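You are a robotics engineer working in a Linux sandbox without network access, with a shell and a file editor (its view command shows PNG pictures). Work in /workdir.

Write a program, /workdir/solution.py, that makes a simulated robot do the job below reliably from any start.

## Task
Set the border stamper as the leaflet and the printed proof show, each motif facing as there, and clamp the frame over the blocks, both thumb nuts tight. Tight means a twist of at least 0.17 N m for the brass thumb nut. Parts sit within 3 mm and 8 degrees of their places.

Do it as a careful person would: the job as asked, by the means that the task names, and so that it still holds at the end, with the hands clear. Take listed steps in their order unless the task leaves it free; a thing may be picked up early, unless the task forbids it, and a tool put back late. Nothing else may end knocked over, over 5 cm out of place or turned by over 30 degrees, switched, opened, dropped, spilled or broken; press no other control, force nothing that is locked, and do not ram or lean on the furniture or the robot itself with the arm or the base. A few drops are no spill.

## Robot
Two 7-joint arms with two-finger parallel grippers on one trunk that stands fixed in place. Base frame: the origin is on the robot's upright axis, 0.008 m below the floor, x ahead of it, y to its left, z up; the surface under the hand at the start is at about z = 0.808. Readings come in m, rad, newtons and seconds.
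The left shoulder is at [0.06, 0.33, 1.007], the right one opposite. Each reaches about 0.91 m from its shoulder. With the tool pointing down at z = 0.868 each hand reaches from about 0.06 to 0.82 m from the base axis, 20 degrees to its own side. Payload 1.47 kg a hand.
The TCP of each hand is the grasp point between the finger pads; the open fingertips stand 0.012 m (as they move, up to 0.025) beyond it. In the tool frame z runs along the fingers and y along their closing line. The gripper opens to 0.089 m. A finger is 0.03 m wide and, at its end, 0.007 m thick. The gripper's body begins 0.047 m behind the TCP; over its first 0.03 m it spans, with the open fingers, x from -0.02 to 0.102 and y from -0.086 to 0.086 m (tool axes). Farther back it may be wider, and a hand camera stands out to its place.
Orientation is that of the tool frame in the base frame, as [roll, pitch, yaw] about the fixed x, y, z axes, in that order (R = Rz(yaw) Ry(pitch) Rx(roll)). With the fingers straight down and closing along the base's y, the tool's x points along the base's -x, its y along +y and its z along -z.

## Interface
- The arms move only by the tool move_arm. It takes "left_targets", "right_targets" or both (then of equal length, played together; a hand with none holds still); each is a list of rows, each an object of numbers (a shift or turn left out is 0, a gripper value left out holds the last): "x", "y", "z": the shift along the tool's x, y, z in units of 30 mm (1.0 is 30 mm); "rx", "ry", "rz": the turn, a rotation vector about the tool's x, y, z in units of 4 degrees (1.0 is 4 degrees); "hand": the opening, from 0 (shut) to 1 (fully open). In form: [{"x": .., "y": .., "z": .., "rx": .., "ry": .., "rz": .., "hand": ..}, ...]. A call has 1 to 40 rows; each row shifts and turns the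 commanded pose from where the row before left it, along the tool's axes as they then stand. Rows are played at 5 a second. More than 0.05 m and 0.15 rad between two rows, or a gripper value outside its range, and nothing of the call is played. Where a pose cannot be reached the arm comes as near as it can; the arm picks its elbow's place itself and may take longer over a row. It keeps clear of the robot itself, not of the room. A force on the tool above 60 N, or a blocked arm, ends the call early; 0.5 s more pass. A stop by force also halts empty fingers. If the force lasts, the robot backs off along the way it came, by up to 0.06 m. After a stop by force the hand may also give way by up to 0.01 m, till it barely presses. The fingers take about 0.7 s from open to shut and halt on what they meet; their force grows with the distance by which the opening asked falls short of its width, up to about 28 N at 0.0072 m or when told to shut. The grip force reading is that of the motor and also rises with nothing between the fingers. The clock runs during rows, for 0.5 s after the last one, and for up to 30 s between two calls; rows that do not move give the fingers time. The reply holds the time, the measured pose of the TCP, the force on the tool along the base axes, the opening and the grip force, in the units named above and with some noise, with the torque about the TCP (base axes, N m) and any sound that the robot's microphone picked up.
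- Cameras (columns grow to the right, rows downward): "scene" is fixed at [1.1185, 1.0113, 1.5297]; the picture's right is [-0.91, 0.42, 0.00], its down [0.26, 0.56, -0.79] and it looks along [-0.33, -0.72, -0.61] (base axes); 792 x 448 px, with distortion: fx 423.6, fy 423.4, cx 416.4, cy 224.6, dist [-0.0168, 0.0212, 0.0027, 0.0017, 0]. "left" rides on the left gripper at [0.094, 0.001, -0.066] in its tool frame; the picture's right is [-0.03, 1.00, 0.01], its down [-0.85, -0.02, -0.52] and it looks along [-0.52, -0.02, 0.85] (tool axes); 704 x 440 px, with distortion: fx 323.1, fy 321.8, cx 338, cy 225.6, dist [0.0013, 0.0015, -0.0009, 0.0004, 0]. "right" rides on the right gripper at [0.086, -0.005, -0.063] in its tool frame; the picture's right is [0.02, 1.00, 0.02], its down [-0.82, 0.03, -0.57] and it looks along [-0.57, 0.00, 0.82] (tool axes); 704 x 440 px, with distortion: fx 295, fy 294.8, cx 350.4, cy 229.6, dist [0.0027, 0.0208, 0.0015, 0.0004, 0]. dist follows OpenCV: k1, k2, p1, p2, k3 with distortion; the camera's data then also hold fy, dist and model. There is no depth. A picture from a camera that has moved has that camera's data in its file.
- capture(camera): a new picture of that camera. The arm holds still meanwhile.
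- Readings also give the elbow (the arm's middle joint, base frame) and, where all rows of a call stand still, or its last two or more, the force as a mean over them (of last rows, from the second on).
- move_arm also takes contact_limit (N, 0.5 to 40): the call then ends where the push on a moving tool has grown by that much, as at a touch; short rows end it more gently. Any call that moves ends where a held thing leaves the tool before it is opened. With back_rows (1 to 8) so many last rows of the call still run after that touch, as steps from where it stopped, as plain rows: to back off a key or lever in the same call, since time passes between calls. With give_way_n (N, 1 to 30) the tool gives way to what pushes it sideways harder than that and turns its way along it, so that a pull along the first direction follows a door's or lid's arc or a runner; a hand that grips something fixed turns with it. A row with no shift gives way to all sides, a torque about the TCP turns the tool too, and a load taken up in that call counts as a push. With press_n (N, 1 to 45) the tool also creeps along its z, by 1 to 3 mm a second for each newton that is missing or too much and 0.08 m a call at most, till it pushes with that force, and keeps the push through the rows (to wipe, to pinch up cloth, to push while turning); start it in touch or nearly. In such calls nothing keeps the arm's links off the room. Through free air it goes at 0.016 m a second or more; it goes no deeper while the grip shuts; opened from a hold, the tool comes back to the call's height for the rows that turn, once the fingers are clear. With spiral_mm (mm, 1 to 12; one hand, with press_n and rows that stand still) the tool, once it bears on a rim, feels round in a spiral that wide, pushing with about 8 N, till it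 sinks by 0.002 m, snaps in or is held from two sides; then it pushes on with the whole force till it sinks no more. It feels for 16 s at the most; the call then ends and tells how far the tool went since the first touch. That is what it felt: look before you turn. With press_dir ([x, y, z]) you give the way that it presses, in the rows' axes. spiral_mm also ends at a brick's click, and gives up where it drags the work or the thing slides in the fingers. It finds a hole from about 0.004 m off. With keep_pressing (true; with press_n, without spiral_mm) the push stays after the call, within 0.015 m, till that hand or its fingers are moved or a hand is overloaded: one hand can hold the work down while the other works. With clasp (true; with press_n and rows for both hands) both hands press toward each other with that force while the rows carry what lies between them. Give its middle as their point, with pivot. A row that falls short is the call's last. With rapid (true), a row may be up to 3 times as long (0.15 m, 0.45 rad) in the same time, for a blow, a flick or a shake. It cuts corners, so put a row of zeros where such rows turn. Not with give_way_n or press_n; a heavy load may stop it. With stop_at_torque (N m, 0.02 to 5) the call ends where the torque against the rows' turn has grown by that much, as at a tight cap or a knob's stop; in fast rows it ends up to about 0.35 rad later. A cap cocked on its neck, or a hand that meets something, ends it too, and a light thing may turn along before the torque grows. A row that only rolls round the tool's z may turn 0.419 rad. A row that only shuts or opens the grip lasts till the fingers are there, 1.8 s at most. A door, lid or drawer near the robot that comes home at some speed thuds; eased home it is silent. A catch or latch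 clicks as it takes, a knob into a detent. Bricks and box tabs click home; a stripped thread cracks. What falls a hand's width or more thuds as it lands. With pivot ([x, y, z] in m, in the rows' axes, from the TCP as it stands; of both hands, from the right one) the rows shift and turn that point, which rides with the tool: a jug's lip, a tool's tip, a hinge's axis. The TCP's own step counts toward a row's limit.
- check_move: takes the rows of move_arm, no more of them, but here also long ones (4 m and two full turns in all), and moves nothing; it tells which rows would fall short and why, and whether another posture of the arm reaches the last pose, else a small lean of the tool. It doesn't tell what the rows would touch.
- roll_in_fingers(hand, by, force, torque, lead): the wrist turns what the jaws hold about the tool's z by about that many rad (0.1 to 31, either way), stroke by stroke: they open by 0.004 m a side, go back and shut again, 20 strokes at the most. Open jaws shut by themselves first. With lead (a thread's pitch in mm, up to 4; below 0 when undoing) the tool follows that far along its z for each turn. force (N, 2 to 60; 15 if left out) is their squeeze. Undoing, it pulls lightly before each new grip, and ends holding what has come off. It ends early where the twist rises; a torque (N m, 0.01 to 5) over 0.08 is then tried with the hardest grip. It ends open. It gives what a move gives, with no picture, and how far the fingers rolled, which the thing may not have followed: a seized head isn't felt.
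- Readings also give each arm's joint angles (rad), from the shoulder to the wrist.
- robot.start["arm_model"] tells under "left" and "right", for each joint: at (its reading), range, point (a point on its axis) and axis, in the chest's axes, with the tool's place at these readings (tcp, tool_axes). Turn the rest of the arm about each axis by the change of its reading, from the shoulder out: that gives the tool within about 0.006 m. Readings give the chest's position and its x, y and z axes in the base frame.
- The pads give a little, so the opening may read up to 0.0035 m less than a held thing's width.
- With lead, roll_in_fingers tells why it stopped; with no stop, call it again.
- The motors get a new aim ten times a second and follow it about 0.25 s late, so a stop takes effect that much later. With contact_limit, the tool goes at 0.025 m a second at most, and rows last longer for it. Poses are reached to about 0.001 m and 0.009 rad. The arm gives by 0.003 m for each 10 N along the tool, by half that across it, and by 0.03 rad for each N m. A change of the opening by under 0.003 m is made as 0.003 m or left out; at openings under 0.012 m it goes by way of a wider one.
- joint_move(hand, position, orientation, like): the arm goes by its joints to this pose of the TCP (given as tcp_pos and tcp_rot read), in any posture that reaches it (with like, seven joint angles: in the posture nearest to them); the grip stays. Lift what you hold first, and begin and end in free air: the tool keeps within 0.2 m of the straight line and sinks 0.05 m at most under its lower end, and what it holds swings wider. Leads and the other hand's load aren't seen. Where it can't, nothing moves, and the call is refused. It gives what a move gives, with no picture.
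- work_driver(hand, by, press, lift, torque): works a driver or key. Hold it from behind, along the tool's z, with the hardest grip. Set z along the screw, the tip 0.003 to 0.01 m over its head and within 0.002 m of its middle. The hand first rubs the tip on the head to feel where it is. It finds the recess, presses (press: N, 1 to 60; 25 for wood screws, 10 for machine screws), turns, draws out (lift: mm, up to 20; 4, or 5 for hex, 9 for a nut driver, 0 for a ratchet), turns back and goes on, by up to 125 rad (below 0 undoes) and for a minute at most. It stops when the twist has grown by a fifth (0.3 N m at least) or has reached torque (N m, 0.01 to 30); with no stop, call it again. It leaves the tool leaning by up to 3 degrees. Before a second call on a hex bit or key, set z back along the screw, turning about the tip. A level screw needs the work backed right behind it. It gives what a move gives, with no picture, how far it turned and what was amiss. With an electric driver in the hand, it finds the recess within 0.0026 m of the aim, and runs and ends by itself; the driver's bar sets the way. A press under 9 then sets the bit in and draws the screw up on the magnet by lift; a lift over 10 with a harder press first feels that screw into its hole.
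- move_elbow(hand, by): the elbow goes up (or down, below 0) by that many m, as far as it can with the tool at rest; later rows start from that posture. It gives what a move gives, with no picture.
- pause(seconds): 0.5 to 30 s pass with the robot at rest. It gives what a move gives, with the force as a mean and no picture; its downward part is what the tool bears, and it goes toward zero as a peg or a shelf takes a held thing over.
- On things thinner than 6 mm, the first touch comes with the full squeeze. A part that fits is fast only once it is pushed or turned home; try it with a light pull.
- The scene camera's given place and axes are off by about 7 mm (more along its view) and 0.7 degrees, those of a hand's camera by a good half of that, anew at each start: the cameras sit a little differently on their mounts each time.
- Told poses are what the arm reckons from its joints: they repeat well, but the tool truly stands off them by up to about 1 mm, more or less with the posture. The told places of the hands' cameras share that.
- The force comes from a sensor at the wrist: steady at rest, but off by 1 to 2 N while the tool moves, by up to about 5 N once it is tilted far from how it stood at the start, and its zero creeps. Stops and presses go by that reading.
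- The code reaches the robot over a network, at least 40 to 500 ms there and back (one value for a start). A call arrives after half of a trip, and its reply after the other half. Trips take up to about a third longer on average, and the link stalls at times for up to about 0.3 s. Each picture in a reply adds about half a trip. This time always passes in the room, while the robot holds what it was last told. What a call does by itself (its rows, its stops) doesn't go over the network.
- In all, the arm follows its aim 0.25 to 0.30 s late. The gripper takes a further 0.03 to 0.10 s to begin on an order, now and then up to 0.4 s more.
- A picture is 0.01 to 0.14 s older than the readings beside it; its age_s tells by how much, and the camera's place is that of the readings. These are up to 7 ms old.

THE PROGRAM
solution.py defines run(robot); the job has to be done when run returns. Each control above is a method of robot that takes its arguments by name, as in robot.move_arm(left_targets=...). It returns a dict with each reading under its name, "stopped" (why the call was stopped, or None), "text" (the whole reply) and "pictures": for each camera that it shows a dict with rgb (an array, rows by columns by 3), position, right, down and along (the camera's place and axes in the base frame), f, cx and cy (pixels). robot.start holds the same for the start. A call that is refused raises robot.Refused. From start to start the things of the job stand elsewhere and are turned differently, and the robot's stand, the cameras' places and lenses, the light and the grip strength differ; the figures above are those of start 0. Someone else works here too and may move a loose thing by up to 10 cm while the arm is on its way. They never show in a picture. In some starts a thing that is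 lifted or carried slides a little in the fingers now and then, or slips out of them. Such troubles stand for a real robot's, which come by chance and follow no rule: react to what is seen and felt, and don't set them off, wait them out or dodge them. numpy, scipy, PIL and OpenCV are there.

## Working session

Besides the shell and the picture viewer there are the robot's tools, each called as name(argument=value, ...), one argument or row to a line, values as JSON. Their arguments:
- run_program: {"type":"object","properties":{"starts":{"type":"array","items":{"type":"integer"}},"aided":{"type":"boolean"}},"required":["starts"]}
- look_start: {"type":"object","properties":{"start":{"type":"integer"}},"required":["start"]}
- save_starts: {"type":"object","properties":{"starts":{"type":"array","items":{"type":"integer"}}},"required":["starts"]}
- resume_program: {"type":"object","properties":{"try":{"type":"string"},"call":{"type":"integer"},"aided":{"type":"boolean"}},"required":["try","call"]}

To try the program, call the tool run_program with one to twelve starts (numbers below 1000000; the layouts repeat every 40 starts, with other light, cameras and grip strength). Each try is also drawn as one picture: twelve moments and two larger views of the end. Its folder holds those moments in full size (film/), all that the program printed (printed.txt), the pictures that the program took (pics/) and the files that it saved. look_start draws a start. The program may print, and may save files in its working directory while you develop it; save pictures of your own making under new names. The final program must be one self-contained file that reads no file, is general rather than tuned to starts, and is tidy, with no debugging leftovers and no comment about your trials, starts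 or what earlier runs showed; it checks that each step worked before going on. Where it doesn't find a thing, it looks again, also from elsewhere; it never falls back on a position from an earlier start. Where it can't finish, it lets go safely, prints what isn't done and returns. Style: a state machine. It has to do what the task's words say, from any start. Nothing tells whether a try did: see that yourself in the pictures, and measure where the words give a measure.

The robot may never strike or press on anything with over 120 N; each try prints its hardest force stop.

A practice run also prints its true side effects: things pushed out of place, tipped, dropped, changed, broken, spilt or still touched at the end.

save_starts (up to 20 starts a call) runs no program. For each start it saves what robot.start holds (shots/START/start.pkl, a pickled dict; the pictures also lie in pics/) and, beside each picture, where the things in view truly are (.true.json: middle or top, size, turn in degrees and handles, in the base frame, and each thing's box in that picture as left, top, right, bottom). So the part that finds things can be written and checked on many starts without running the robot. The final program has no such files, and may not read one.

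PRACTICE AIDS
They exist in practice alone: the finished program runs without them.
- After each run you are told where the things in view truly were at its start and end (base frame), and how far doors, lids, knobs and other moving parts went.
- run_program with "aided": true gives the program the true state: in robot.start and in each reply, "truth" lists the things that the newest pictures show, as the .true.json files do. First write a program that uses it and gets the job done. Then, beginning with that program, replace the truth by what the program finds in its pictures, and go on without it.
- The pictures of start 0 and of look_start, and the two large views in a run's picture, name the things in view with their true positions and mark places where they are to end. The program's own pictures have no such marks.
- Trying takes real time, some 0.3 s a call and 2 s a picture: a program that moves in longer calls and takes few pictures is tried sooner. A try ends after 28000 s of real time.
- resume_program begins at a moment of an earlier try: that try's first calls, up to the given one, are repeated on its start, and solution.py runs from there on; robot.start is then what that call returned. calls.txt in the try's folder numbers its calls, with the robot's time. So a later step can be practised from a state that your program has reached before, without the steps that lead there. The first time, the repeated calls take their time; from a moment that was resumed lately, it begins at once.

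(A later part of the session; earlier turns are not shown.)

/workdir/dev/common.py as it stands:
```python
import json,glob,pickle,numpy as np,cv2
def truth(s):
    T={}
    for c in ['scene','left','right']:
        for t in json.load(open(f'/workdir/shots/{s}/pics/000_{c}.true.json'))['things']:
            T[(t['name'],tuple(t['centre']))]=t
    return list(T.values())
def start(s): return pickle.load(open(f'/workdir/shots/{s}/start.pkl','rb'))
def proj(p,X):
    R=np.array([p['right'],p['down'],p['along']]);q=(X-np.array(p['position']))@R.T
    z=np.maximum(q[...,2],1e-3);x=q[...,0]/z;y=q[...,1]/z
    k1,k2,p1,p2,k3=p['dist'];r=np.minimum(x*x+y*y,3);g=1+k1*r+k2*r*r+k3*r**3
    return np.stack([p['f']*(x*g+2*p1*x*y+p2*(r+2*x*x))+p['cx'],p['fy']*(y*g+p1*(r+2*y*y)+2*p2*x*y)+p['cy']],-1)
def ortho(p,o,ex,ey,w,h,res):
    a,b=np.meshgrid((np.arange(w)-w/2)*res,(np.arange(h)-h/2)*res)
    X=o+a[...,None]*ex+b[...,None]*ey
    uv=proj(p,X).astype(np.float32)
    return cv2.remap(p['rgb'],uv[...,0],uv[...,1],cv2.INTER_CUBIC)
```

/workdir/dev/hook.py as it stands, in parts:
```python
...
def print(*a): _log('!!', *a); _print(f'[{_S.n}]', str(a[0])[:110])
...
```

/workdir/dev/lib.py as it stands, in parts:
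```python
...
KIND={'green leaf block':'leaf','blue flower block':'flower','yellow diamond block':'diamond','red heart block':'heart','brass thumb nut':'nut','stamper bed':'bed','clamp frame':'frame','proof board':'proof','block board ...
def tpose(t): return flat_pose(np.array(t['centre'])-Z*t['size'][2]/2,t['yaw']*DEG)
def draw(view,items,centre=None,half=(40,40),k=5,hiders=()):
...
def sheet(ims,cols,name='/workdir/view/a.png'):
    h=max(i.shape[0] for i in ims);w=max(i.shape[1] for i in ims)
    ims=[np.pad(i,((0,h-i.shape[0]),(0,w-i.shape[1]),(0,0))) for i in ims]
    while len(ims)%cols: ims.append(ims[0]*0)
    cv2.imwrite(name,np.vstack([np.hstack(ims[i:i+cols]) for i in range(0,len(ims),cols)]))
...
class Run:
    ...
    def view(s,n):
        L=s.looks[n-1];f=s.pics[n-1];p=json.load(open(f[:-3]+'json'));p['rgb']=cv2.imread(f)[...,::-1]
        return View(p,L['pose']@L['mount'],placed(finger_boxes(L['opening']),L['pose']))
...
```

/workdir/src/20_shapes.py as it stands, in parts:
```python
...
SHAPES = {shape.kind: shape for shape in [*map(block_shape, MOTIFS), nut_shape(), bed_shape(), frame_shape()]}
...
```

```bash
cd /workdir && cat src/90_job* && cat dev/hook.py && cat dev/build.py
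```

```text
# ---------------------------------------------------------------- the job

class State(enum.Enum):
    """Each state is run by the method of Job with its name in small letters, which gives the next state."""
    FIND_BED = enum.auto()
    SURVEY = enum.auto()
    STOW_FRAME = enum.auto()
    READ_PROOF = enum.auto()
    COUNT_PARTS = enum.auto()
    CLEAR_LANE = enum.auto()
    CHECK_LANE = enum.auto()
    PULL_BED = enum.auto()
    SET_BLOCK = enum.auto()
    CHECK_BLOCKS = enum.auto()
    PUT_FRAME = enum.auto()
    PUT_NUT = enum.auto()
    TIGHTEN_NUT = enum.auto()
    RETURN_BED = enum.auto()
    RECOVER = enum.auto()
    WITHDRAW = enum.auto()
    END = enum.auto()


class Job:
    """The state machine.

    The bed's far stud lies out of reach or hard by the leaflet, and the bed is too heavy to carry. So it is slid
    across the block board for the work, and slid back at the end. What is mounted on it is kept in bench.mounted:
    blocks under the number of their pocket, the frame under its name, nuts under the place of their stud.
    """
    MOST_SETBACKS, MOST_STEPS = 10, 250
    LOOKOUTS = ((0.42, 0.5, 0), (0.58, 0.3, 0), (0.55, 0.1, -0.3))
    SEARCH_GRID = ((0.45, 0.04), (0.26, 0.04), (0.42, -0.16), (0.24, -0.15), (0.56, -0.1), (0.08, -0.14),
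                   (0.08, 0.06), (0.36, 0.13))

    def __init__(self, robot):
        self.robot = robot
        self.hands = [Hand(robot, "left"), Hand(robot, "right")]
        self.bench = self.worker = self.planner = None
        self.row, self.work_place, self.tight = [], None, set()
        self.interrupted, self.setbacks = None, collections.Counter()

    def run(self):
        state = State.FIND_BED
        for steps in itertools.count():
            if state is State.END:
                break
            state = self.step(state if steps < self.MOST_STEPS else State.WITHDRAW)
        undone = [what for _, what in self.undone()]
        print("Not done: " + "; ".join(undone) + "." if undone else "The stamper is set and clamped.")

    def step(self, state):
        try:
            return getattr(self, state.name.lower())()
        except (Setback, Stuck, self.robot.Refused) as trouble:
            print(f"{state.name}: {trouble}")
            stage = tuple(self.undone())
            self.setbacks[stage] += 1
            if state is State.WITHDRAW:
                return State.END
            if isinstance(trouble, Stuck) or self.setbacks[stage] > self.MOST_SETBACKS:
                return State.WITHDRAW
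            if state in (State.FIND_BED, State.SURVEY):
                return State.FIND_BED
            if state is not State.RECOVER:
                self.interrupted = state
            return State.RECOVER

    def bed_is_at(self, pose):
        return pose is not None and np.less(gap(self.bench.bed.pose, pose), (25 * MM, 8 * DEG)).all()

    def undone(self):
        """What is left to do, in its order: the state that begins on it, and a description."""
        mounted = self.bench.mounted if self.bench else {}
        empty = sum(pocket not in mounted for pocket in range(len(POCKETS)))
        steps = [(not self.row, State.READ_PROOF, "the proof is not read"),
                 (empty, State.SET_BLOCK, f"{empty} blocks are not set"),
                 ("frame" not in mounted, State.CHECK_BLOCKS, "the frame is not on"),
                 (len(self.tight) < 2, State.PUT_NUT, f"{2 - len(self.tight)} of the nuts are not tight"),
                 (self.bench and not self.bed_is_at(self.bench.home), State.RETURN_BED, "the stamper is not back in its place")]
        return [(state, what) for left, state, what in steps if left]

    def onward(self):
        """The state that takes up what is left to do."""
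        if self.row and len(self.tight) < 2 and not self.bed_is_at(self.work_place):
            return State.CLEAR_LANE
        return next((state for state, _ in self.undone()), State.WITHDRAW)

    # ---- finding everything

    def find_bed(self):
        left, right = self.hands
        for pose in (tool_pose((0.4, -0.33, 1.18), yaw_of(right.pose)), right.ready, right.rest):
            right.move(pose, opening=OPEN)
            right.look()    # tells how its camera sits
        left.move(tool_pose((0.4, 0.33, 1.18), yaw_of(left.pose)))
        views = []
        for x, y, heading in self.LOOKOUTS:
            left.move(tool_pose((x, y, 1.2), heading, 0.7), opening=OPEN)
            views.append(left.look())
        bed = best(find_long(SHAPES["bed"], views[k:] + views[:k], shift(x + 0.07, y, TABLE_HEIGHT + BED_TOP),
                             0.8, 1.0, leeway(5, 8, 0, 1)) for k, (x, y, _) in enumerate(self.LOOKOUTS))
        if bed.fit < GOOD_FIT:
            raise Setback("the bed is not in sight")
        bed.pose = bed.pose @ turn(Z * np.pi * (place_of(bed.pose) @ bed.pose[:3, 1] < 0))
        self.bench = Bench(bed)
        self.worker = Worker(self.hands, self.bench)
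        self.planner = self.worker.planner
        return State.SURVEY

    def survey(self):
        bench, worker = self.bench, self.worker
        views = worker.look_round(place_of(bench.at(0, -0.07)))
        bench.frame = find_long(SHAPES["frame"], views, bench.at(0, -0.08, 24 * MM), 0.6, 0.55, leeway(4, 5, 2, 1))
        if bench.frame.fit < LEAST_FIT:
            bench.frame = worker.find_again(SHAPES["frame"], place_of(bench.at(0.1, -0.1)))
        if not worker.measure_bed(views, leeway(4, 5, 0, 1)):
            raise Setback("the bed is not where it seemed to be")
        bench.home = levelled(bench.bed.pose)
        size = np.array([PROOF_LENGTH, PROOF_WIDTH])
        bench.proof, proof_contrast = find_board(views, bench.at(0, -0.12), size - 3 * MM, size + 3 * MM)
        views = [view for x in (0.29, 0.47) for view in worker.look_round(place_of(bench.at(x, -0.05)))]
        bench.board, contrast = find_board(views, bench.at(0.33, -0.07), (0.18, 0.14), (0.28, 0.23))
        if min(contrast, proof_contrast) < 0.25:
            raise Setback("one of the boards is not in sight")
        worker.note_parts(views, place_of(bench.at(0.38, -0.07)), 0.5)
        bench.cup = find_cup(worker.look_round(place_of(bench.at(0.56, 0.06, CUP_TOP)), count=1), bench.at(0.56, 0.06))
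        return State.STOW_FRAME

    def stow_frame(self):
        """The frame goes onto its rests, where it covers neither bed nor proof."""
        frame, worker = self.bench.frame, self.worker
        rests = self.planner.rests(frame)
        if not any(np.less(gap(frame.pose, pose), (12 * MM, 4 * DEG)).all() for pose, _ in rests):
            worker.put_down(worker.take(frame, lambda: self.planner.transfer(frame, rests, worker.hand)).pose)
        return State.COUNT_PARTS if self.row else State.READ_PROOF

    def read_proof(self):
        proof = self.bench.proof
        for x, count in ((0, 2), (0.04, 3), (-0.04, 3)):
            row = read_proof(self.worker.look_round(apply(proof.pose, (x, -0.02, 0)), count=count), proof)
            if len(row) == len(POCKETS):
                self.row = row
                return State.COUNT_PARTS
        raise Setback("the proof cannot be read")

    def count_parts(self):
        """Looks at doubtful parts from near, then all over the table, till every part is known."""
        bench = self.bench
        needed = collections.Counter([kind for kind, _ in self.row] + ["nut", "nut"])

        def known():
            return collections.Counter(part.kind for part in [*bench.loose, *bench.mounted.values()])

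        looks = [(part.middle, CLOSE) for part in sorted(bench.loose, key=lambda part: part.fit)
                 if known()[part.kind] > needed[part.kind]]
        for spot, fineness in looks + [(place_of(bench.at(x, y)), WIDE) for x, y in self.SEARCH_GRID]:
            if needed - known():
                self.worker.scan(spot, fineness)
        return self.onward()

    # ---- bringing the bed within reach

    def lane(self):
        """The way that the bed has yet to go, and the parts that lie in it."""
        if self.work_place is None:
            self.work_place = self.planner.work_place()
        if self.work_place is None:
            raise Stuck("the bed cannot be brought within reach")
        lane = self.planner.lane(self.planner.haul(self.bench.bed.pose, self.work_place))
        return lane, [part for part in self.bench.loose if clearance(part.boxes, lane) < 0]

    def clear_lane(self):
        lane, parts = self.lane()
        if not parts:
            return State.CHECK_LANE
        self.worker.put_aside(parts, lane)
        return State.CLEAR_LANE

    def check_lane(self):
        self.worker.scan(apply(self.work_place, 0.04 * X), WIDE)
        return State.CLEAR_LANE if self.lane()[1] else State.PULL_BED

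    def pull_bed(self):
        self.worker.haul(self.work_place)
        return self.onward()

    # ---- the leaflet's steps

    def set_block(self):
        bench, worker = self.bench, self.worker
        pocket = next((k for k in range(len(POCKETS)) if k not in bench.mounted), None)
        if pocket is None:
            return State.CHECK_BLOCKS
        kind, quarters = self.row[pocket]
        seat = worker.fetch(kind, flat_pose((POCKETS[pocket], 0, POCKET_FLOOR), quarters * np.pi / 2))
        if seat is not None:
            worker.mount(pocket, seat)
        return State.SET_BLOCK

    def check_blocks(self):
        self.worker.inspect(range(len(POCKETS)))
        return State.PUT_FRAME

    def put_frame(self):
        worker = self.worker
        worker.measure_stowed_frame()
        seat = worker.fetch("frame", shift(z=FRAME_SEAT))
        if seat is None:
            return State.PUT_FRAME
        worker.mount("frame", seat)
        worker.inspect(["frame"])
        return State.PUT_NUT

    def put_nut(self):
        worker = self.worker
        stud = next(x for x in STUDS if x not in self.tight)
        if stud not in self.bench.mounted:
            seat = worker.fetch("nut", shift(stud, 0, NUT_PERCH))
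            if seat is None:
                return State.PUT_NUT
            worker.mount(stud, seat)
        return State.TIGHTEN_NUT

    def tighten_nut(self):
        stud = next(x for x in STUDS if x not in self.tight)
        self.worker.screw(stud)
        self.tight.add(stud)
        return self.onward()

    def return_bed(self):
        """Where the nuts have turned the bed out of one hand's range, it is first set straight by the other."""
        bench, planner = self.bench, self.planner
        direct = np.isfinite(planner.hauler(planner.haul(bench.bed.pose, bench.home))[0])
        self.worker.haul(bench.home if direct else self.work_place)
        return self.onward()

    # ---- trouble, and the end

    def recover(self):
        """Frees the hand and finds out anew how things lie round it."""
        bench, worker = self.bench, self.worker
        spot = np.r_[place_of(worker.hand.pose)[:2], bench.home[2, 3]]
        worker.free_hand()
        worker.refind_bed()
        if self.interrupted in (State.STOW_FRAME, State.READ_PROOF, State.PUT_FRAME):
            bench.frame = None
            bench.mounted.pop("frame", None)
            bench.frame = worker.find_again(SHAPES["frame"], spot)
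            return State.STOW_FRAME
        for stud in set(STUDS) & set(bench.mounted) - self.tight:
            worker.inspect([stud])
        worker.scan(spot, WIDE)
        return State.COUNT_PARTS

    def withdraw(self):
        if self.worker:
            self.worker.free_hand(at_once=True)
            self.worker.travel(self.worker.hand, self.worker.hand.rest)
        return State.END


def run(robot):
    Job(robot).run()


# ======== practice log
import pickle, time, traceback
np.set_printoptions(precision=1, suppress=True, linewidth=200)
_KIND = {'green leaf block':'leaf','blue flower block':'flower','yellow diamond block':'diamond','red heart block':'heart','brass thumb nut':'nut','stamper bed':'bed','clamp frame':'frame','proof board':'proof','block board':'board'}
_H = {'bed': .035, 'frame': .008, 'nut': .0145}
class _Spy:
    def __init__(s, r): s.r = r; s.start = r.start; s.Refused = r.Refused; s.n = 0; s.truth = []; s.t = 0; s.pics = 0
    def __getattr__(s, k):
        def f(**a):
            s.n += 1
            o = getattr(s.r, k)(**a)
            s.t = o.get('time', s.t)
            if 'left_joint angles' in o:
                with open('joints.txt', 'a') as f: _print(s.n, *[x for h in ('left', 'right') for x in list(o[h + '_joint angles']) + list(o[h + '_tcp_pos'])], file=f)
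            if k == 'capture': s.truth = o.get('truth') or []; s.pics += 1
            if k == 'roll_in_fingers': _log('  roll', o['stopped'], o.get('fingers rolled'), 'z', o[a['hand'] + '_tcp_pos'][2], o['text'][-200:].replace(chr(10), '|') if o['stopped'] else '')
            elif 'press_n' in a: _log('  press', str(o['stopped'])[30:80], [o[h + '_tcp_pos'][2] for h in ('left', 'right')])
            elif o.get('stopped') and 'contact_limit' not in a: _log('  STOP', o['stopped'])
            return o
        return f
_print = print
def _log(*a):
    with open('log.txt', 'a') as f: _print(f'[{_S.n} p{_S.pics} {_S.t:.0f}s]', *a, file=f)
def print(*a): _log('!!', *a); _print(f'[{_S.n}]', str(a[0])[:110])
def _show(P): return f"({P[0,3]*1e3:.1f} {P[1,3]*1e3:.1f} {P[2,3]*1e3:.1f} y{yaw_of(P)/DEG:.1f} t{tilt_of(P)/DEG:.1f})"
def _err(kind, pose):
    c = apply(pose, Z * _H.get(kind, .023) / 2)
    T = [t for t in _S.truth if _KIND.get(t['name']) == kind]
    if not T: return ''
    t = min(T, key=lambda t: np.linalg.norm(t['centre'] - c)); m = 360 / SYMMETRY.get(kind, 2)
    return f"err{(c - t['centre']) * 1e3} y{(yaw_of(pose) / DEG - t['yaw'] + m / 2) % m - m / 2:.1f} t{t['tilt']}"
def _wrap(cls, name, after):
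    f = getattr(cls, name)
    def g(self, *a, **k):
        r = f(self, *a, **k); after(self, r, *a, **k); return r
    setattr(cls, name, g)
def _rel(w, P): return _show(inv(w.bench.home) @ P)
_wrap(Worker, 'confirm', lambda w, r, t, v: _log('  confirm', w.hand.name, t.kind, _rel(w, t.pose), f'{t.fit:.2f}', _err(t.kind, t.pose)))
_wrap(Worker, 'measure_bed', lambda w, r, *a: _log('  bed', r, _rel(w, w.bench.bed.pose), f'{w.bench.bed.fit:.2f}', _err('bed', w.bench.bed.pose)))
_wrap(Worker, 'measure_load', lambda w, r, v: _log('  load', _show(w.hand.load.pose), _err(w.hand.load.kind, w.hand.pose @ w.hand.load.pose)))
for _m in ('press_in', 'slip_on'): _wrap(Worker, _m, lambda w, r, seated, *a: _log('  FIT', r, w.hand.name, w.hand.load.kind, 'tool off', place_of(inv(seated) @ w.hand.pose) * 1e3, 'lean', round(180 - tilt_of(w.hand.pose) / DEG), 'head', round(yaw_of(inv(w.bench.bed.pose) @ w.hand.pose) / DEG)))
_wrap(Hand, 'untwist', lambda h, r: _log('  UNTWIST', h.name, h.read('joint angles')))
Job.MOST_SETBACKS = 4
_wrap(Worker, 'close_on', lambda w, r, t, g: _log('  held', t.kind, f'{w.hand.opening*1e3:.1f}', _show(w.hand.load.pose)))
_wrap(Worker, 'put_down', lambda w, r, p: _log('  put', _rel(w, p)))
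_wrap(Worker, 'note_parts', lambda w, r, *a: _log('  parts', *[f'{p.kind}{_rel(w, p.pose)}{p.fit:.2f}' for p in w.bench.loose]))
_wrap(Hand, 'feel', lambda h, r, *a, **k: _log('    feel', r, (place_of(h.pose) - place_of(a[-1])) * 1e3, f'{yaw_of(inv(a[-1]) @ h.pose) / DEG:.2f}', h.read('contact_force')))
_wrap(Planner, 'work_place', lambda p, r: _log('  place', r is not None and _rel(p, r), 'board', _rel(p, p.bench.board.pose), 'cup', p.bench.cup is not None and apply(inv(p.bench.home), p.bench.cup) * 1e3))
_move = Hand.move
def _moved(h, *goals, **k):
    try: _move(h, *goals, **k)
    except Setback:
        _log('  SHORT', h.name, _show(h.pose), 'goal', _show(goals[-1]), 'n', len(goals), 'joints', h.read('joint angles').tolist(), 'elbow', h.read('elbow') * 1e3, [l for l in h.reading['text'].split(chr(10)) if not l.startswith(('left_', 'right_', 'chest', 'time'))]); raise
Hand.move = _moved
_sits = sits
def sits(part, seat):
    r = _sits(part, seat); _log('  sits', r, part.kind, _show(inv(seat) @ part.pose), f'{part.fit:.2f}', _err(part.kind, part.pose)); return r
_LOOKS = []
def _looked(h, v):
    _LOOKS.append(dict(n=_S.n, hand=h.name, pose=h.pose, mount=h.mount, opening=h.opening, truth=_S.truth, load=h.load and (h.load.kind, h.load.pose.copy())))
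    pickle.dump(_LOOKS, open('looks.pkl', 'wb'))
_wrap(Hand, 'look', _looked)
def _plain(o):
    if isinstance(o, (Thing, Box, Bench)): return ('@' + type(o).__name__, {k: _plain(v) for k, v in vars(o).items()})
    if isinstance(o, list): return [_plain(v) for v in o]
    if type(o) is dict: return {k: _plain(v) for k, v in o.items()}
    return o
def _rich(o):
    if isinstance(o, tuple) and len(o) == 2 and isinstance(o[0], str) and o[0][0] == '@':
        x = object.__new__(globals()[o[0][1:]]); vars(x).update(_rich(o[1])); return x
    if isinstance(o, list): return [_rich(v) for v in o]
    if type(o) is dict: return {k: _rich(v) for k, v in o.items()}
    return o
_step = Job.step; _SNAP = {}
def _logged(j, state):
    _log(state.name, f'cpu {time.process_time():.0f}')
    if j.bench:
        _SNAP[_S.n] = pickle.dumps(_plain(dict(state=state.name, bench=j.bench, active=j.hands.index(j.worker.hand), mounts=[h.mount for h in j.hands], loads=[h.load for h in j.hands],
            job={k: v for k, v in vars(j).items() if k not in ('find_bed', 'robot', 'hands', 'bench', 'worker', 'planner', 'interrupted', 'setbacks')})))
        pickle.dump(_SNAP, open('snap.pkl', 'wb'))
    if state.name == globals().get('_UNTIL'): return State.END
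    return _step(j, state)
Job.step = _logged
def run(robot):
    global _S
    _S = _Spy(robot)
    if '_START' in globals():
        _S.start = dict(_S.pause(seconds=0.5), **_START)
    else:
        _st = dict(arm_model=robot.start['arm_model'], pictures={h: {k: np.array(v).tolist() for k, v in p.items() if k != 'rgb'} for h, p in robot.start['pictures'].items()})
        globals()['_START'] = _st
    pickle.dump(globals()['_START'], open('start.pkl', 'wb'))
    j = Job(_S)
    try:
        if '_RESUME' in globals():
            d = _rich(pickle.loads(_RESUME)); vars(j).update(d['job']); j.bench = d['bench']; j.worker = Worker(j.hands, j.bench); j.planner = j.worker.planner
            j.worker.hand = j.hands[d['active']]
            for h, m, l in zip(j.hands, d['mounts'], d['loads']): h.mount, h.load, h.finger_pictures = m, l, h.finger_pictures * 4
            j.find_bed = lambda: State[d['state']]
            if '_experiment' in globals(): return _experiment(j)
        j.run()
    except Exception as e: _log(traceback.format_exc()); _print('CRASH', repr(e)[:150], [f.name for f in traceback.extract_tb(e.__traceback__)][-4:])
    _log('end', f'cpu {time.process_time():.0f}')
"""build.py [final] | [until=STATE] [resume=DIR:CALL] [extra=FILE]"""
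import glob,sys,pickle
s=''.join(open(f).read() for f in sorted(glob.glob('/workdir/src/*.py')))
A=dict(a.split('=') for a in sys.argv[1:] if '=' in a)
if 'final' not in sys.argv:
    s+=open('/workdir/dev/hook.py').read()
    if 'until' in A: s+=f"_UNTIL={A['until']!r}\n"
    if 'resume' in A:
        d,n=A['resume'].split(':');s+=f"_RESUME={pickle.load(open(f'/workdir/runs/{d}/snap.pkl','rb'))[int(n)]!r}\n"
        s+=f"_START={pickle.load(open(f'/workdir/runs/{d}/start.pkl','rb'))!r}\n"
    if 'extra' in A: s+=open('/workdir/dev/'+A['extra']).read()
compile(s,'solution.py','exec');open('/workdir/solution.py','w').write(s);print(len(s.splitlines()),'lines')
```

```bash
cd /workdir && dev/lg 031_start2 285 400 230
```

```text
[287 p64] confirm left leaf (305.5 -98.9 8.0 y0.9 t0.0) 0.73 err[ 0.2 -1.9 -1.5] y0.7 t0
[290 p64] feel False [-0.1 1.4 -0.9] 0.01 [-0.3 -0.6 -0.3]
[291 p64] held leaf 19.9 (3.9 -0.0 36.6 y-180.0 t165.2)
[295 p65] load (2.6 0.0 36.9 y179.9 t165.2) err[ 0.5 -3.1 -0.9] y0.8 t0
[295 p65] bed True (286.0 7.2 6.0 y3.6 t0.0) 0.63 err[-0.7 -0.7 -1.5] y-0.5 t1
[296 p65] feel False [0.2 0.1 0.1] 0.17 [-0.2 -1. -0.2]
[297 p65] feel True [ 0.3 -1.3 7. ] -0.33 [-0.2 -1.5 0.2]
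[298 p65] press [0.8462, 1.1686]
[298 p65] FIT True left leaf tool off [-0.4 0.3 0.8] lean 15 head -179
[300 p65] SET_BLOCK cpu 142
[303 p66] confirm left diamond (477.5 -128.0 0.0 y12.6 t0.0) 0.84 err[-0.4 1.3 -0.5] y0.4 t0
[305 p66] feel False [-0.6 0.2 -0.6] 0.28 [-0.6 -0.7 -0.7]
[306 p66] held diamond 19.9 (-11.3 -0.0 36.6 y0.0 t150.1)
[310 p67] load (-11.0 0.3 36.8 y-0.0 t150.1) err[-0.8 1.1 -0.4] y-0.2 t0
[310 p67] bed True (281.8 7.0 6.0 y3.8 t0.0) 0.68 err[ 0.1 1.5 -1.5] y-0.3 t1
[311 p67] feel False [ 1.3 -0.1 -0.1] 0.27 [-0.9 -0.6 -0.9]
[312 p67] feel True [ 0.2 -0.1 3.2] -0.18 [-0.9 -0.8 -0.1]
[312 p67] FIT True left diamond tool off [ 0.2 -0.1 -0.1] lean 30 head 0
[314 p67] SET_BLOCK cpu 144
[318 p68] confirm right heart (367.4 -112.8 8.0 y156.5 t0.0) 0.70 err[-0.9 -2.8 -1.5] y-1.7 t0
[320 p68] feel False [0.2 0.2 0.7] 0.36 [-0.4 0.5 1.3]
[321 p68] held heart 19.9 (12.1 -0.0 37.5 y-0.0 t150.0)
[325 p69] load (14.8 -0.1 35.9 y0.1 t150.0) err[ 0.9 -1.7 1.2] y-0.3 t1
[325 p69] bed True (279.7 6.7 6.0 y2.8 t0.0) 0.47 err[-0.2 3.6 -1.5] y-1.4 t1
[326 p69] feel False [-0.8 -0.6 0.2] 0.06 [0. 0.9 1. ]
[327 p69] feel True [ 1.4 -0.5 11.2] -0.04 [-0.7 1.4 1.5]
[328 p69] press it sank and bears again, or is held from two side [1.1719, 0.8521]
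[328 p69] FIT False right heart tool off [ 2.4 -1.5 -5. ] lean 30 head 2
[332 p70] load (14.7 -0.1 36.0 y0.3 t150.0) err[ 0.2 -1.2 2. ] y-0.5 t2
[332 p70] bed True (277.7 8.8 6.0 y3.2 t0.0) 0.41 err[ 0.9 4.7 -1.5] y0.0 t1
[333 p70] feel False [0. 0.1 0.1] 0.19 [-0.1 0.6 1.3]
[334 p70] feel True [ 0.4 0.1 11.4] -0.36 [0.2 0.7 2.3]
[335 p70] press it sank and bears again, or is held from two side [1.1719, 0.8521]
[335 p70] FIT False right heart tool off [ 3.7 -0.4 -5.7] lean 30 head 0
[339 p71] load (14.6 -0.1 36.0 y0.5 t150.0) err[ 0.8 -0.8 1.1] y-0.1 t2
[339 p71] bed True (278.5 7.8 6.0 y2.4 t0.0) 0.50 err[-1. 3.8 -1.5] y-0.7 t1
[340 p71] feel False [ 0.3 -0.8 -0.1] -0.20 [-0.3 0.8 1.2]
[341 p71] feel True [-0.2 0. 11.1] 0.35 [0. 0.9 1.8]
[342 p71] press it sank and bears again, or is held from two side [1.172, 0.8519]
[342 p71] FIT False right heart tool off [ 3.1 -0.3 -5.1] lean 30 head 2
[343 p71] !! SET_BLOCK: the heart did not go into its place
[343 p71] RECOVER cpu 150
[348 p71] feel True [ 0.2 0.4 14.6] -0.21 [-0.3 0.7 1.6]
[350 p71] put (302.0 -100.0 8.0 y-0.0 t0.0)
[359 p74] bed True (280.8 8.0 6.0 y3.3 t0.0) 0.70 err[ 0.1 1.5 -1.5] y0.1 t1
[368 p77] parts nut(239.1 -109.3 8.0 y103.0 t0.0)0.78 nut(397.8 82.2 -0.0 y-62.0 t0.0)0.84 heart(300.0 -100.8 8.0 y0.4 t0.0)0.72 leaf(488.1 -71.7 0.0 y176.7 t0.0)0.80 leaf(536.1 -118.0 0.0 y0.3 t0.0)1.00 flower(548.6 -57.8 0.0 y29
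[368 p77] COUNT_PARTS cpu 179
[368 p77] SET_BLOCK cpu 179
[371 p78] confirm right heart (297.6 -100.0 8.0 y-0.6 t0.0) 0.75 err[ 0.1 3. -1.5] y-0.8 t0
[373 p78] feel False [-0.1 -0.2 -0. ] 0.28 [-0.1 0.8 1.1]
[374 p78] held heart 19.9 (11.6 -0.0 37.0 y0.0 t150.2)
[375 p78] STOP stopped in row 4 (right hand): the held thing left the tool; the commanded pose is now the measured one
[375 p78] SHORT right (611.9 -54.4 895.1 y-91.0 t150.2) goal (611.8 -54.3 894.9 y-91.1 t150.2) n 2 joints [0.267, 0.457, 0.065, 1.735, 0.621, 0.869, 1.522] elbow [ 228.9 -279.9 1247.2] ["right joints allow a turn about the tool's 
[375 p78] !! SET_BLOCK: stopped in row 4 (right hand): the held thing left the tool; the commanded pose is now the measured one
[375 p78] RECOVER cpu 179
[387 p81] bed True (281.1 8.0 6.0 y3.2 t0.0) 0.72 err[ 0.1 1.2 -1.5] y0.0 t1
[396 p84] parts nut(239.3 -108.9 8.0 y101.1 t0.0)0.86 nut(397.8 82.2 -0.0 y-62.0 t0.0)0.84 leaf(488.1 -71.7 0.0 y176.7 t0.0)0.80 leaf(536.1 -118.0 0.0 y0.3 t0.0)1.00 flower(548.6 -57.8 0.0 y29.8 t0.0)1.00 diamond(152.4 -130.3 8.0 
[396 p84] COUNT_PARTS cpu 191
```

```bash
cd /workdir && dev/lg 031_start2 396 900 400 | cut -c1-420; ls runs/031_start2 runs/031_start2/pics | head -40; cat dev/lib.py
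```

```text
[396 p84] parts nut(239.3 -108.9 8.0 y101.1 t0.0)0.86 nut(397.8 82.2 -0.0 y-62.0 t0.0)0.84 leaf(488.1 -71.7 0.0 y176.7 t0.0)0.80 leaf(536.1 -118.0 0.0 y0.3 t0.0)1.00 flower(548.6 -57.8 0.0 y29.8 t0.0)1.00 diamond(152.4 -130.3 8.0 y-90.2 t0.0)1.00
[396 p84] COUNT_PARTS cpu 191
[405 p87] parts nut(396.9 82.2 0.0 y-68.7 t0.0)0.90 leaf(488.8 -72.1 0.0 y176.5 t0.0)0.77 leaf(535.9 -118.6 0.0 y0.4 t0.0)0.78 flower(547.9 -57.4 0.0 y-150.8 t0.0)0.75 nut(239.3 -108.9 8.0 y101.1 t0.0)0.86 diamond(152.4 -130.3 8.0 y-90.2 t0.0)1.00
[414 p90] parts nut(397.7 81.7 0.0 y162.3 t0.0)0.83 leaf(488.8 -72.1 0.0 y176.5 t0.0)0.77 leaf(535.9 -118.6 0.0 y0.4 t0.0)0.78 flower(547.9 -57.4 0.0 y-150.8 t0.0)0.75 diamond(152.4 -130.3 8.0 y-90.2 t0.0)1.00
[423 p93] parts leaf(536.3 -117.5 0.0 y0.1 t0.0)0.80 leaf(489.0 -71.7 0.0 y176.4 t0.0)0.80 nut(397.7 81.7 0.0 y162.3 t0.0)0.83 flower(547.9 -57.4 0.0 y-150.8 t0.0)0.75 diamond(152.4 -130.3 8.0 y-90.2 t0.0)1.00
[432 p96] parts nut(239.6 -108.4 8.0 y-33.9 t0.0)0.85 diamond(151.4 -129.4 8.0 y-90.1 t0.0)0.79 leaf(536.3 -117.5 0.0 y0.1 t0.0)0.80 leaf(489.0 -71.7 0.0 y176.4 t0.0)0.80 nut(397.7 81.7 0.0 y162.3 t0.0)0.83 flower(547.9 -57.4 0.0 y-150.8 t0.0)0.75
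[441 p99] parts leaf(488.1 -71.7 0.0 y176.8 t0.0)0.80 leaf(535.5 -117.7 0.0 y0.1 t0.0)0.77 flower(547.5 -57.2 0.0 y29.8 t0.0)0.77 nut(239.6 -108.4 8.0 y-33.9 t0.0)0.85 diamond(151.4 -129.4 8.0 y-90.1 t0.0)0.79 nut(397.7 81.7 0.0 y162.3 t0.0)0.83
[450 p102] parts diamond(152.2 -129.8 8.0 y89.8 t0.0)0.78 leaf(488.1 -71.7 0.0 y176.8 t0.0)0.80 leaf(535.5 -117.7 0.0 y0.1 t0.0)0.77 flower(547.5 -57.2 0.0 y29.8 t0.0)0.77 nut(239.6 -108.4 8.0 y-33.9 t0.0)0.85 nut(397.7 81.7 0.0 y162.3 t0.0)0.83
[459 p105] parts diamond(152.2 -129.8 8.0 y89.8 t0.0)0.78 leaf(488.1 -71.7 0.0 y176.8 t0.0)0.80 leaf(535.5 -117.7 0.0 y0.1 t0.0)0.77 flower(547.5 -57.2 0.0 y29.8 t0.0)0.77 nut(239.6 -108.4 8.0 y-33.9 t0.0)0.85 nut(397.7 81.7 0.0 y162.3 t0.0)0.83
[468 p108] parts nut(397.3 81.7 0.0 y153.7 t0.0)0.93 diamond(152.2 -129.8 8.0 y89.8 t0.0)0.78 leaf(488.1 -71.7 0.0 y176.8 t0.0)0.80 leaf(535.5 -117.7 0.0 y0.1 t0.0)0.77 flower(547.5 -57.2 0.0 y29.8 t0.0)0.77 nut(239.6 -108.4 8.0 y-33.9 t0.0)0.85
[468 p108] SET_BLOCK cpu 309
[468 p108] !! SET_BLOCK: a heart is missing
[468 p108] RECOVER cpu 309
[480 p111] bed True (280.9 7.9 6.0 y3.2 t0.0) 0.72 err[ 0. 1.4 -1.5] y0.0 t1
[489 p114] parts nut(397.0 82.0 0.0 y-105.4 t0.0)0.91 leaf(488.6 -73.0 0.0 y176.4 t0.0)0.80 nut(569.6 141.7 18.9 y-76.2 t87.1)0.52 diamond(152.2 -129.8 8.0 y89.8 t0.0)0.78 leaf(535.5 -117.7 0.0 y0.1 t0.0)0.77 flower(547.5 -57.2 0.0 y29.8 t0.0)0.77 nut(239.6 -108.4 8.0 y-33.9 t0.0)0.85
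[489 p114] COUNT_PARTS cpu 327
[489 p114] Traceback (most recent call last):
[489 p114] end cpu 328
runs/031_start2:
calls.txt
film
film.png
joints.txt
log.txt
looks.pkl
pics
printed.txt
snap.pkl
solution.py
start.pkl

runs/031_start2/pics:
000_left.json
000_left.png
000_right.json
000_right.png
000_scene.json
000_scene.png
003_right.json
003_right.png
007_right.json
007_right.png
011_right.json
011_right.png
016_left.json
016_left.png
020_left.json
020_left.png
023_left.json
023_left.png
027_left.json
027_left.png
031_left.json
031_left.png
035_left.json
035_left.png
039_left.json
039_left.png
import glob,pickle,time,sys,json
from common import truth,start
for _f in sorted(glob.glob('/workdir/src/*.py')): exec(compile(open(_f).read(),_f,'exec'))
np.set_printoptions(precision=4,suppress=True,linewidth=170)
def told(p):
    C=shift(*p['position']);C[:3,:3]=Rotation.from_matrix(np.array([p['right'],p['down'],p['along']]).T).as_matrix();return C
KIND={'green leaf block':'leaf','blue flower block':'flower','yellow diamond block':'diamond','red heart block':'heart','brass thumb nut':'nut','stamper bed':'bed','clamp frame':'frame','proof board':'proof','block board':'board'}
def tpose(t): return flat_pose(np.array(t['centre'])-Z*t['size'][2]/2,t['yaw']*DEG)
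def draw(view,items,centre=None,half=(40,40),k=5,hiders=()):
    c=np.rint(view.project(centre)).astype(int) if centre is not None else np.array([352,220])
    o=c-half
    M=np.array([[k,0,-o[0]*k],[0,k,-o[1]*k]],float)
    im=cv2.warpAffine((255*view.image**.7).astype(np.uint8),M,(int(2*half[0]*k),int(2*half[1]*k)),flags=cv2.INTER_CUBIC)[...,::-1].copy()
    for sh,pose in items:
        px,n,seen=view.edges(sh,pose);seen&=view.shows(apply(pose,sh.points),hiders)
        for p in px[seen]: cv2.circle(im,tuple(np.rint((p-o)*k*4).astype(int)),4 if k>1.5 else 2,(255,0,255),-1,cv2.LINE_AA,2)
    return im
def sheet(ims,cols,name='/workdir/view/a.png'):
    h=max(i.shape[0] for i in ims);w=max(i.shape[1] for i in ims)
    ims=[np.pad(i,((0,h-i.shape[0]),(0,w-i.shape[1]),(0,0))) for i in ims]
    while len(ims)%cols: ims.append(ims[0]*0)
    cv2.imwrite(name,np.vstack([np.hstack(ims[i:i+cols]) for i in range(0,len(ims),cols)]))
def show(P): return f"({P[0,3]*1e3:.1f} {P[1,3]*1e3:.1f} {P[2,3]*1e3:.1f} yaw {yaw_of(P)/DEG:.1f} tilt {tilt_of(P)/DEG:.1f})"
def tool(st,h): return shift(*st[h+'_tcp_pos'])@turn(Rotation.from_euler('xyz',st[h+'_tcp_rot']).as_rotvec())
def calib(st,h,pics=()):
    p=dict(st['pictures'][h]);M=inv(tool(st,h))@told(p);p['rgb']=np.mean([p['rgb']]+[q['rgb'] for q in pics],0)
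    v=[View(p,M)];sh=finger_shape(st[h+'_grip_width'])
    q=refine(sh,search(sh,np.eye(4),v,leeway(4,4),sigmas=(6,4,3,2,1.4,1,0,0)),v,leeway(3,3,.25,.25))
    return inv(M)@inv(q)@M,score(sh,q,v),v[0],sh,q
SETS=sorted(glob.glob('/workdir/runs/01[12]_start*/data.pkl'),key=lambda f:int(f.split('start')[1].split('/')[0]))
def load(f):
    st,D=pickle.load(open(f,'rb'))
    T=list({(t['name'],tuple(t['centre'])):t for d in D for t in d[5] if t['name'] in KIND}.values())
    E={h:calib(st,h,[d[2] for d in D if d[1]==h])[0] for h in ('left','right')}
    V={}
    for d in D: V.setdefault((d[0],d[1][0]),[]).append(View(d[2],told(d[2])@E[d[1]],[b.at(d[3]) for b in finger_boxes(d[4])]))
    for t in T: t['kind']=KIND[t['name']]
    return int(f.split('start')[1].split('/')[0]),V,T,{t['kind']:tpose(t) for t in T}
class Fake:
    def __init__(s,st): s.start=st
def bench_of(T):
    K={KIND[t['name']]:t for t in T if t['name'] in KIND}
    b=Bench(Thing('bed',tpose(K['bed'])))
    b.frame=Thing('frame',tpose(K['frame']));b.board=Box.slab(*K['board']['size'][:2],0,BOARD_TOP).at(at_height(tpose(K['board']),b.home[2,3]))
    b.proof=Box.slab(.35,.105,0,BOARD_TOP).at(at_height(tpose(K['proof']),b.home[2,3]) if 'proof' in K else b.at(.01,-.12)@turn(Z*.06))
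    b.loose=[Thing(KIND[t['name']],tpose(t)) for t in T if KIND.get(t['name']) in list(MOTIFS)+['nut']]
    for t in T:
        if t['name']=='filling cup': b.cup=np.array(t['centre'])-Z*.0475
    return b

def rich(o):
    if isinstance(o, tuple) and len(o) == 2 and isinstance(o[0], str) and o[0][0] == '@':
        x = object.__new__(globals()[o[0][1:]]); vars(x).update(rich(o[1])); return x
    if isinstance(o, list): return [rich(v) for v in o]
    if type(o) is dict: return {k: rich(v) for k, v in o.items()}
    return o
class Run:
    def __init__(s,d):
        s.d=D=f'/workdir/runs/{d}/';s.looks=pickle.load(open(D+'looks.pkl','rb'));s.pics=sorted(glob.glob(D+'pics/*.png'),key=lambda f:int(f.split('/')[-1].split('_')[0]))[-len(s.looks):]
        s.snaps=pickle.load(open(D+'snap.pkl','rb')) if glob.glob(D+'snap.pkl') else {}
    def view(s,n):
        L=s.looks[n-1];f=s.pics[n-1];p=json.load(open(f[:-3]+'json'));p['rgb']=cv2.imread(f)[...,::-1]
        return View(p,L['pose']@L['mount'],placed(finger_boxes(L['opening']),L['pose']))
    def snap(s,call): return rich(pickle.loads(s.snaps[max(k for k in s.snaps if k<=call)]))
    def bench(s,n): return s.snap(s.looks[n-1]['n']-1)['bench']
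```

```bash
cd /workdir && sed -n '372,378p' runs/031_start2/calls.txt | cut -c1-700; cat runs/031_start2/printed.txt | tail -20 | cut -c1-300
```

```text
372 890.8 s move_arm
373 892.8 s move_arm
374 894.0 s move_arm
375 895.8 s move_arm
376 897.6 s pause
377 898.8 s move_arm
378 900.0 s move_arm
[90] CLEAR_LANE: the leaf is not where it was
[343] SET_BLOCK: the heart did not go into its place
[375] SET_BLOCK: stopped in row 4 (right hand): the held thing left the tool; the commanded pose is now the measured
[468] SET_BLOCK: a heart is missing
CRASH error("OpenCV(4.12.0) :-1: error: (-5:Bad argument) in function 'GaussianBlur'\n> Overload resolution failed:\n>  - src is not a numpy array, neither  ['g', 'note_parts', 'find_parts', 'blur']
```

```bash
cd /workdir/dev && cat > t_a.py <<'E'
from lib import *
R=Run('031_start2')
ims=[]
for n in (69,71,78,82):
    v=R.view(n);L=R.looks[n-1]
    T={KIND.get(t['name']):t for t in L['truth']}
    items=[(SHAPES['bed'],tpose(T['bed']))] if 'bed' in T else []
    ims.append(draw(v,items,None,(352,220),1.3))
    print(n,[(KIND.get(t['name']),np.round(t['centre'],4),t['yaw'],t['tilt']) for t in L['truth'] if KIND.get(t['name']) in ('bed','heart','board')])
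sheet(ims,2)
E
timeout 200 python t_a.py
```

```text
69 [('bed', array([ 0.719, -0.032,  0.819]), -86.0, 1), ('heart', array([ 0.719, -0.032,  0.86 ]), -86.0, 1), ('board', array([ 0.678, -0.082,  0.799]), -84.0, 0)]
71 [('bed', array([ 0.721, -0.031,  0.819]), -87.0, 1), ('heart', array([ 0.72 , -0.025,  0.86 ]), -87.0, 2), ('board', array([ 0.678, -0.082,  0.799]), -84.0, 0)]
78 [('bed', array([ 0.72 , -0.031,  0.819]), -87.0, 1), ('heart', array([ 0.612, -0.049,  0.815]), -90.0, 0), ('board', array([ 0.678, -0.082,  0.799]), -84.0, 0)]
82 [('bed', array([ 0.72 , -0.031,  0.819]), -87.0, 1), ('heart', array([-0.367,  0.841,  0.006]), -80.0, 0), ('board', array([ 0.678, -0.082,  0.799]), -84.0, 0)]
```

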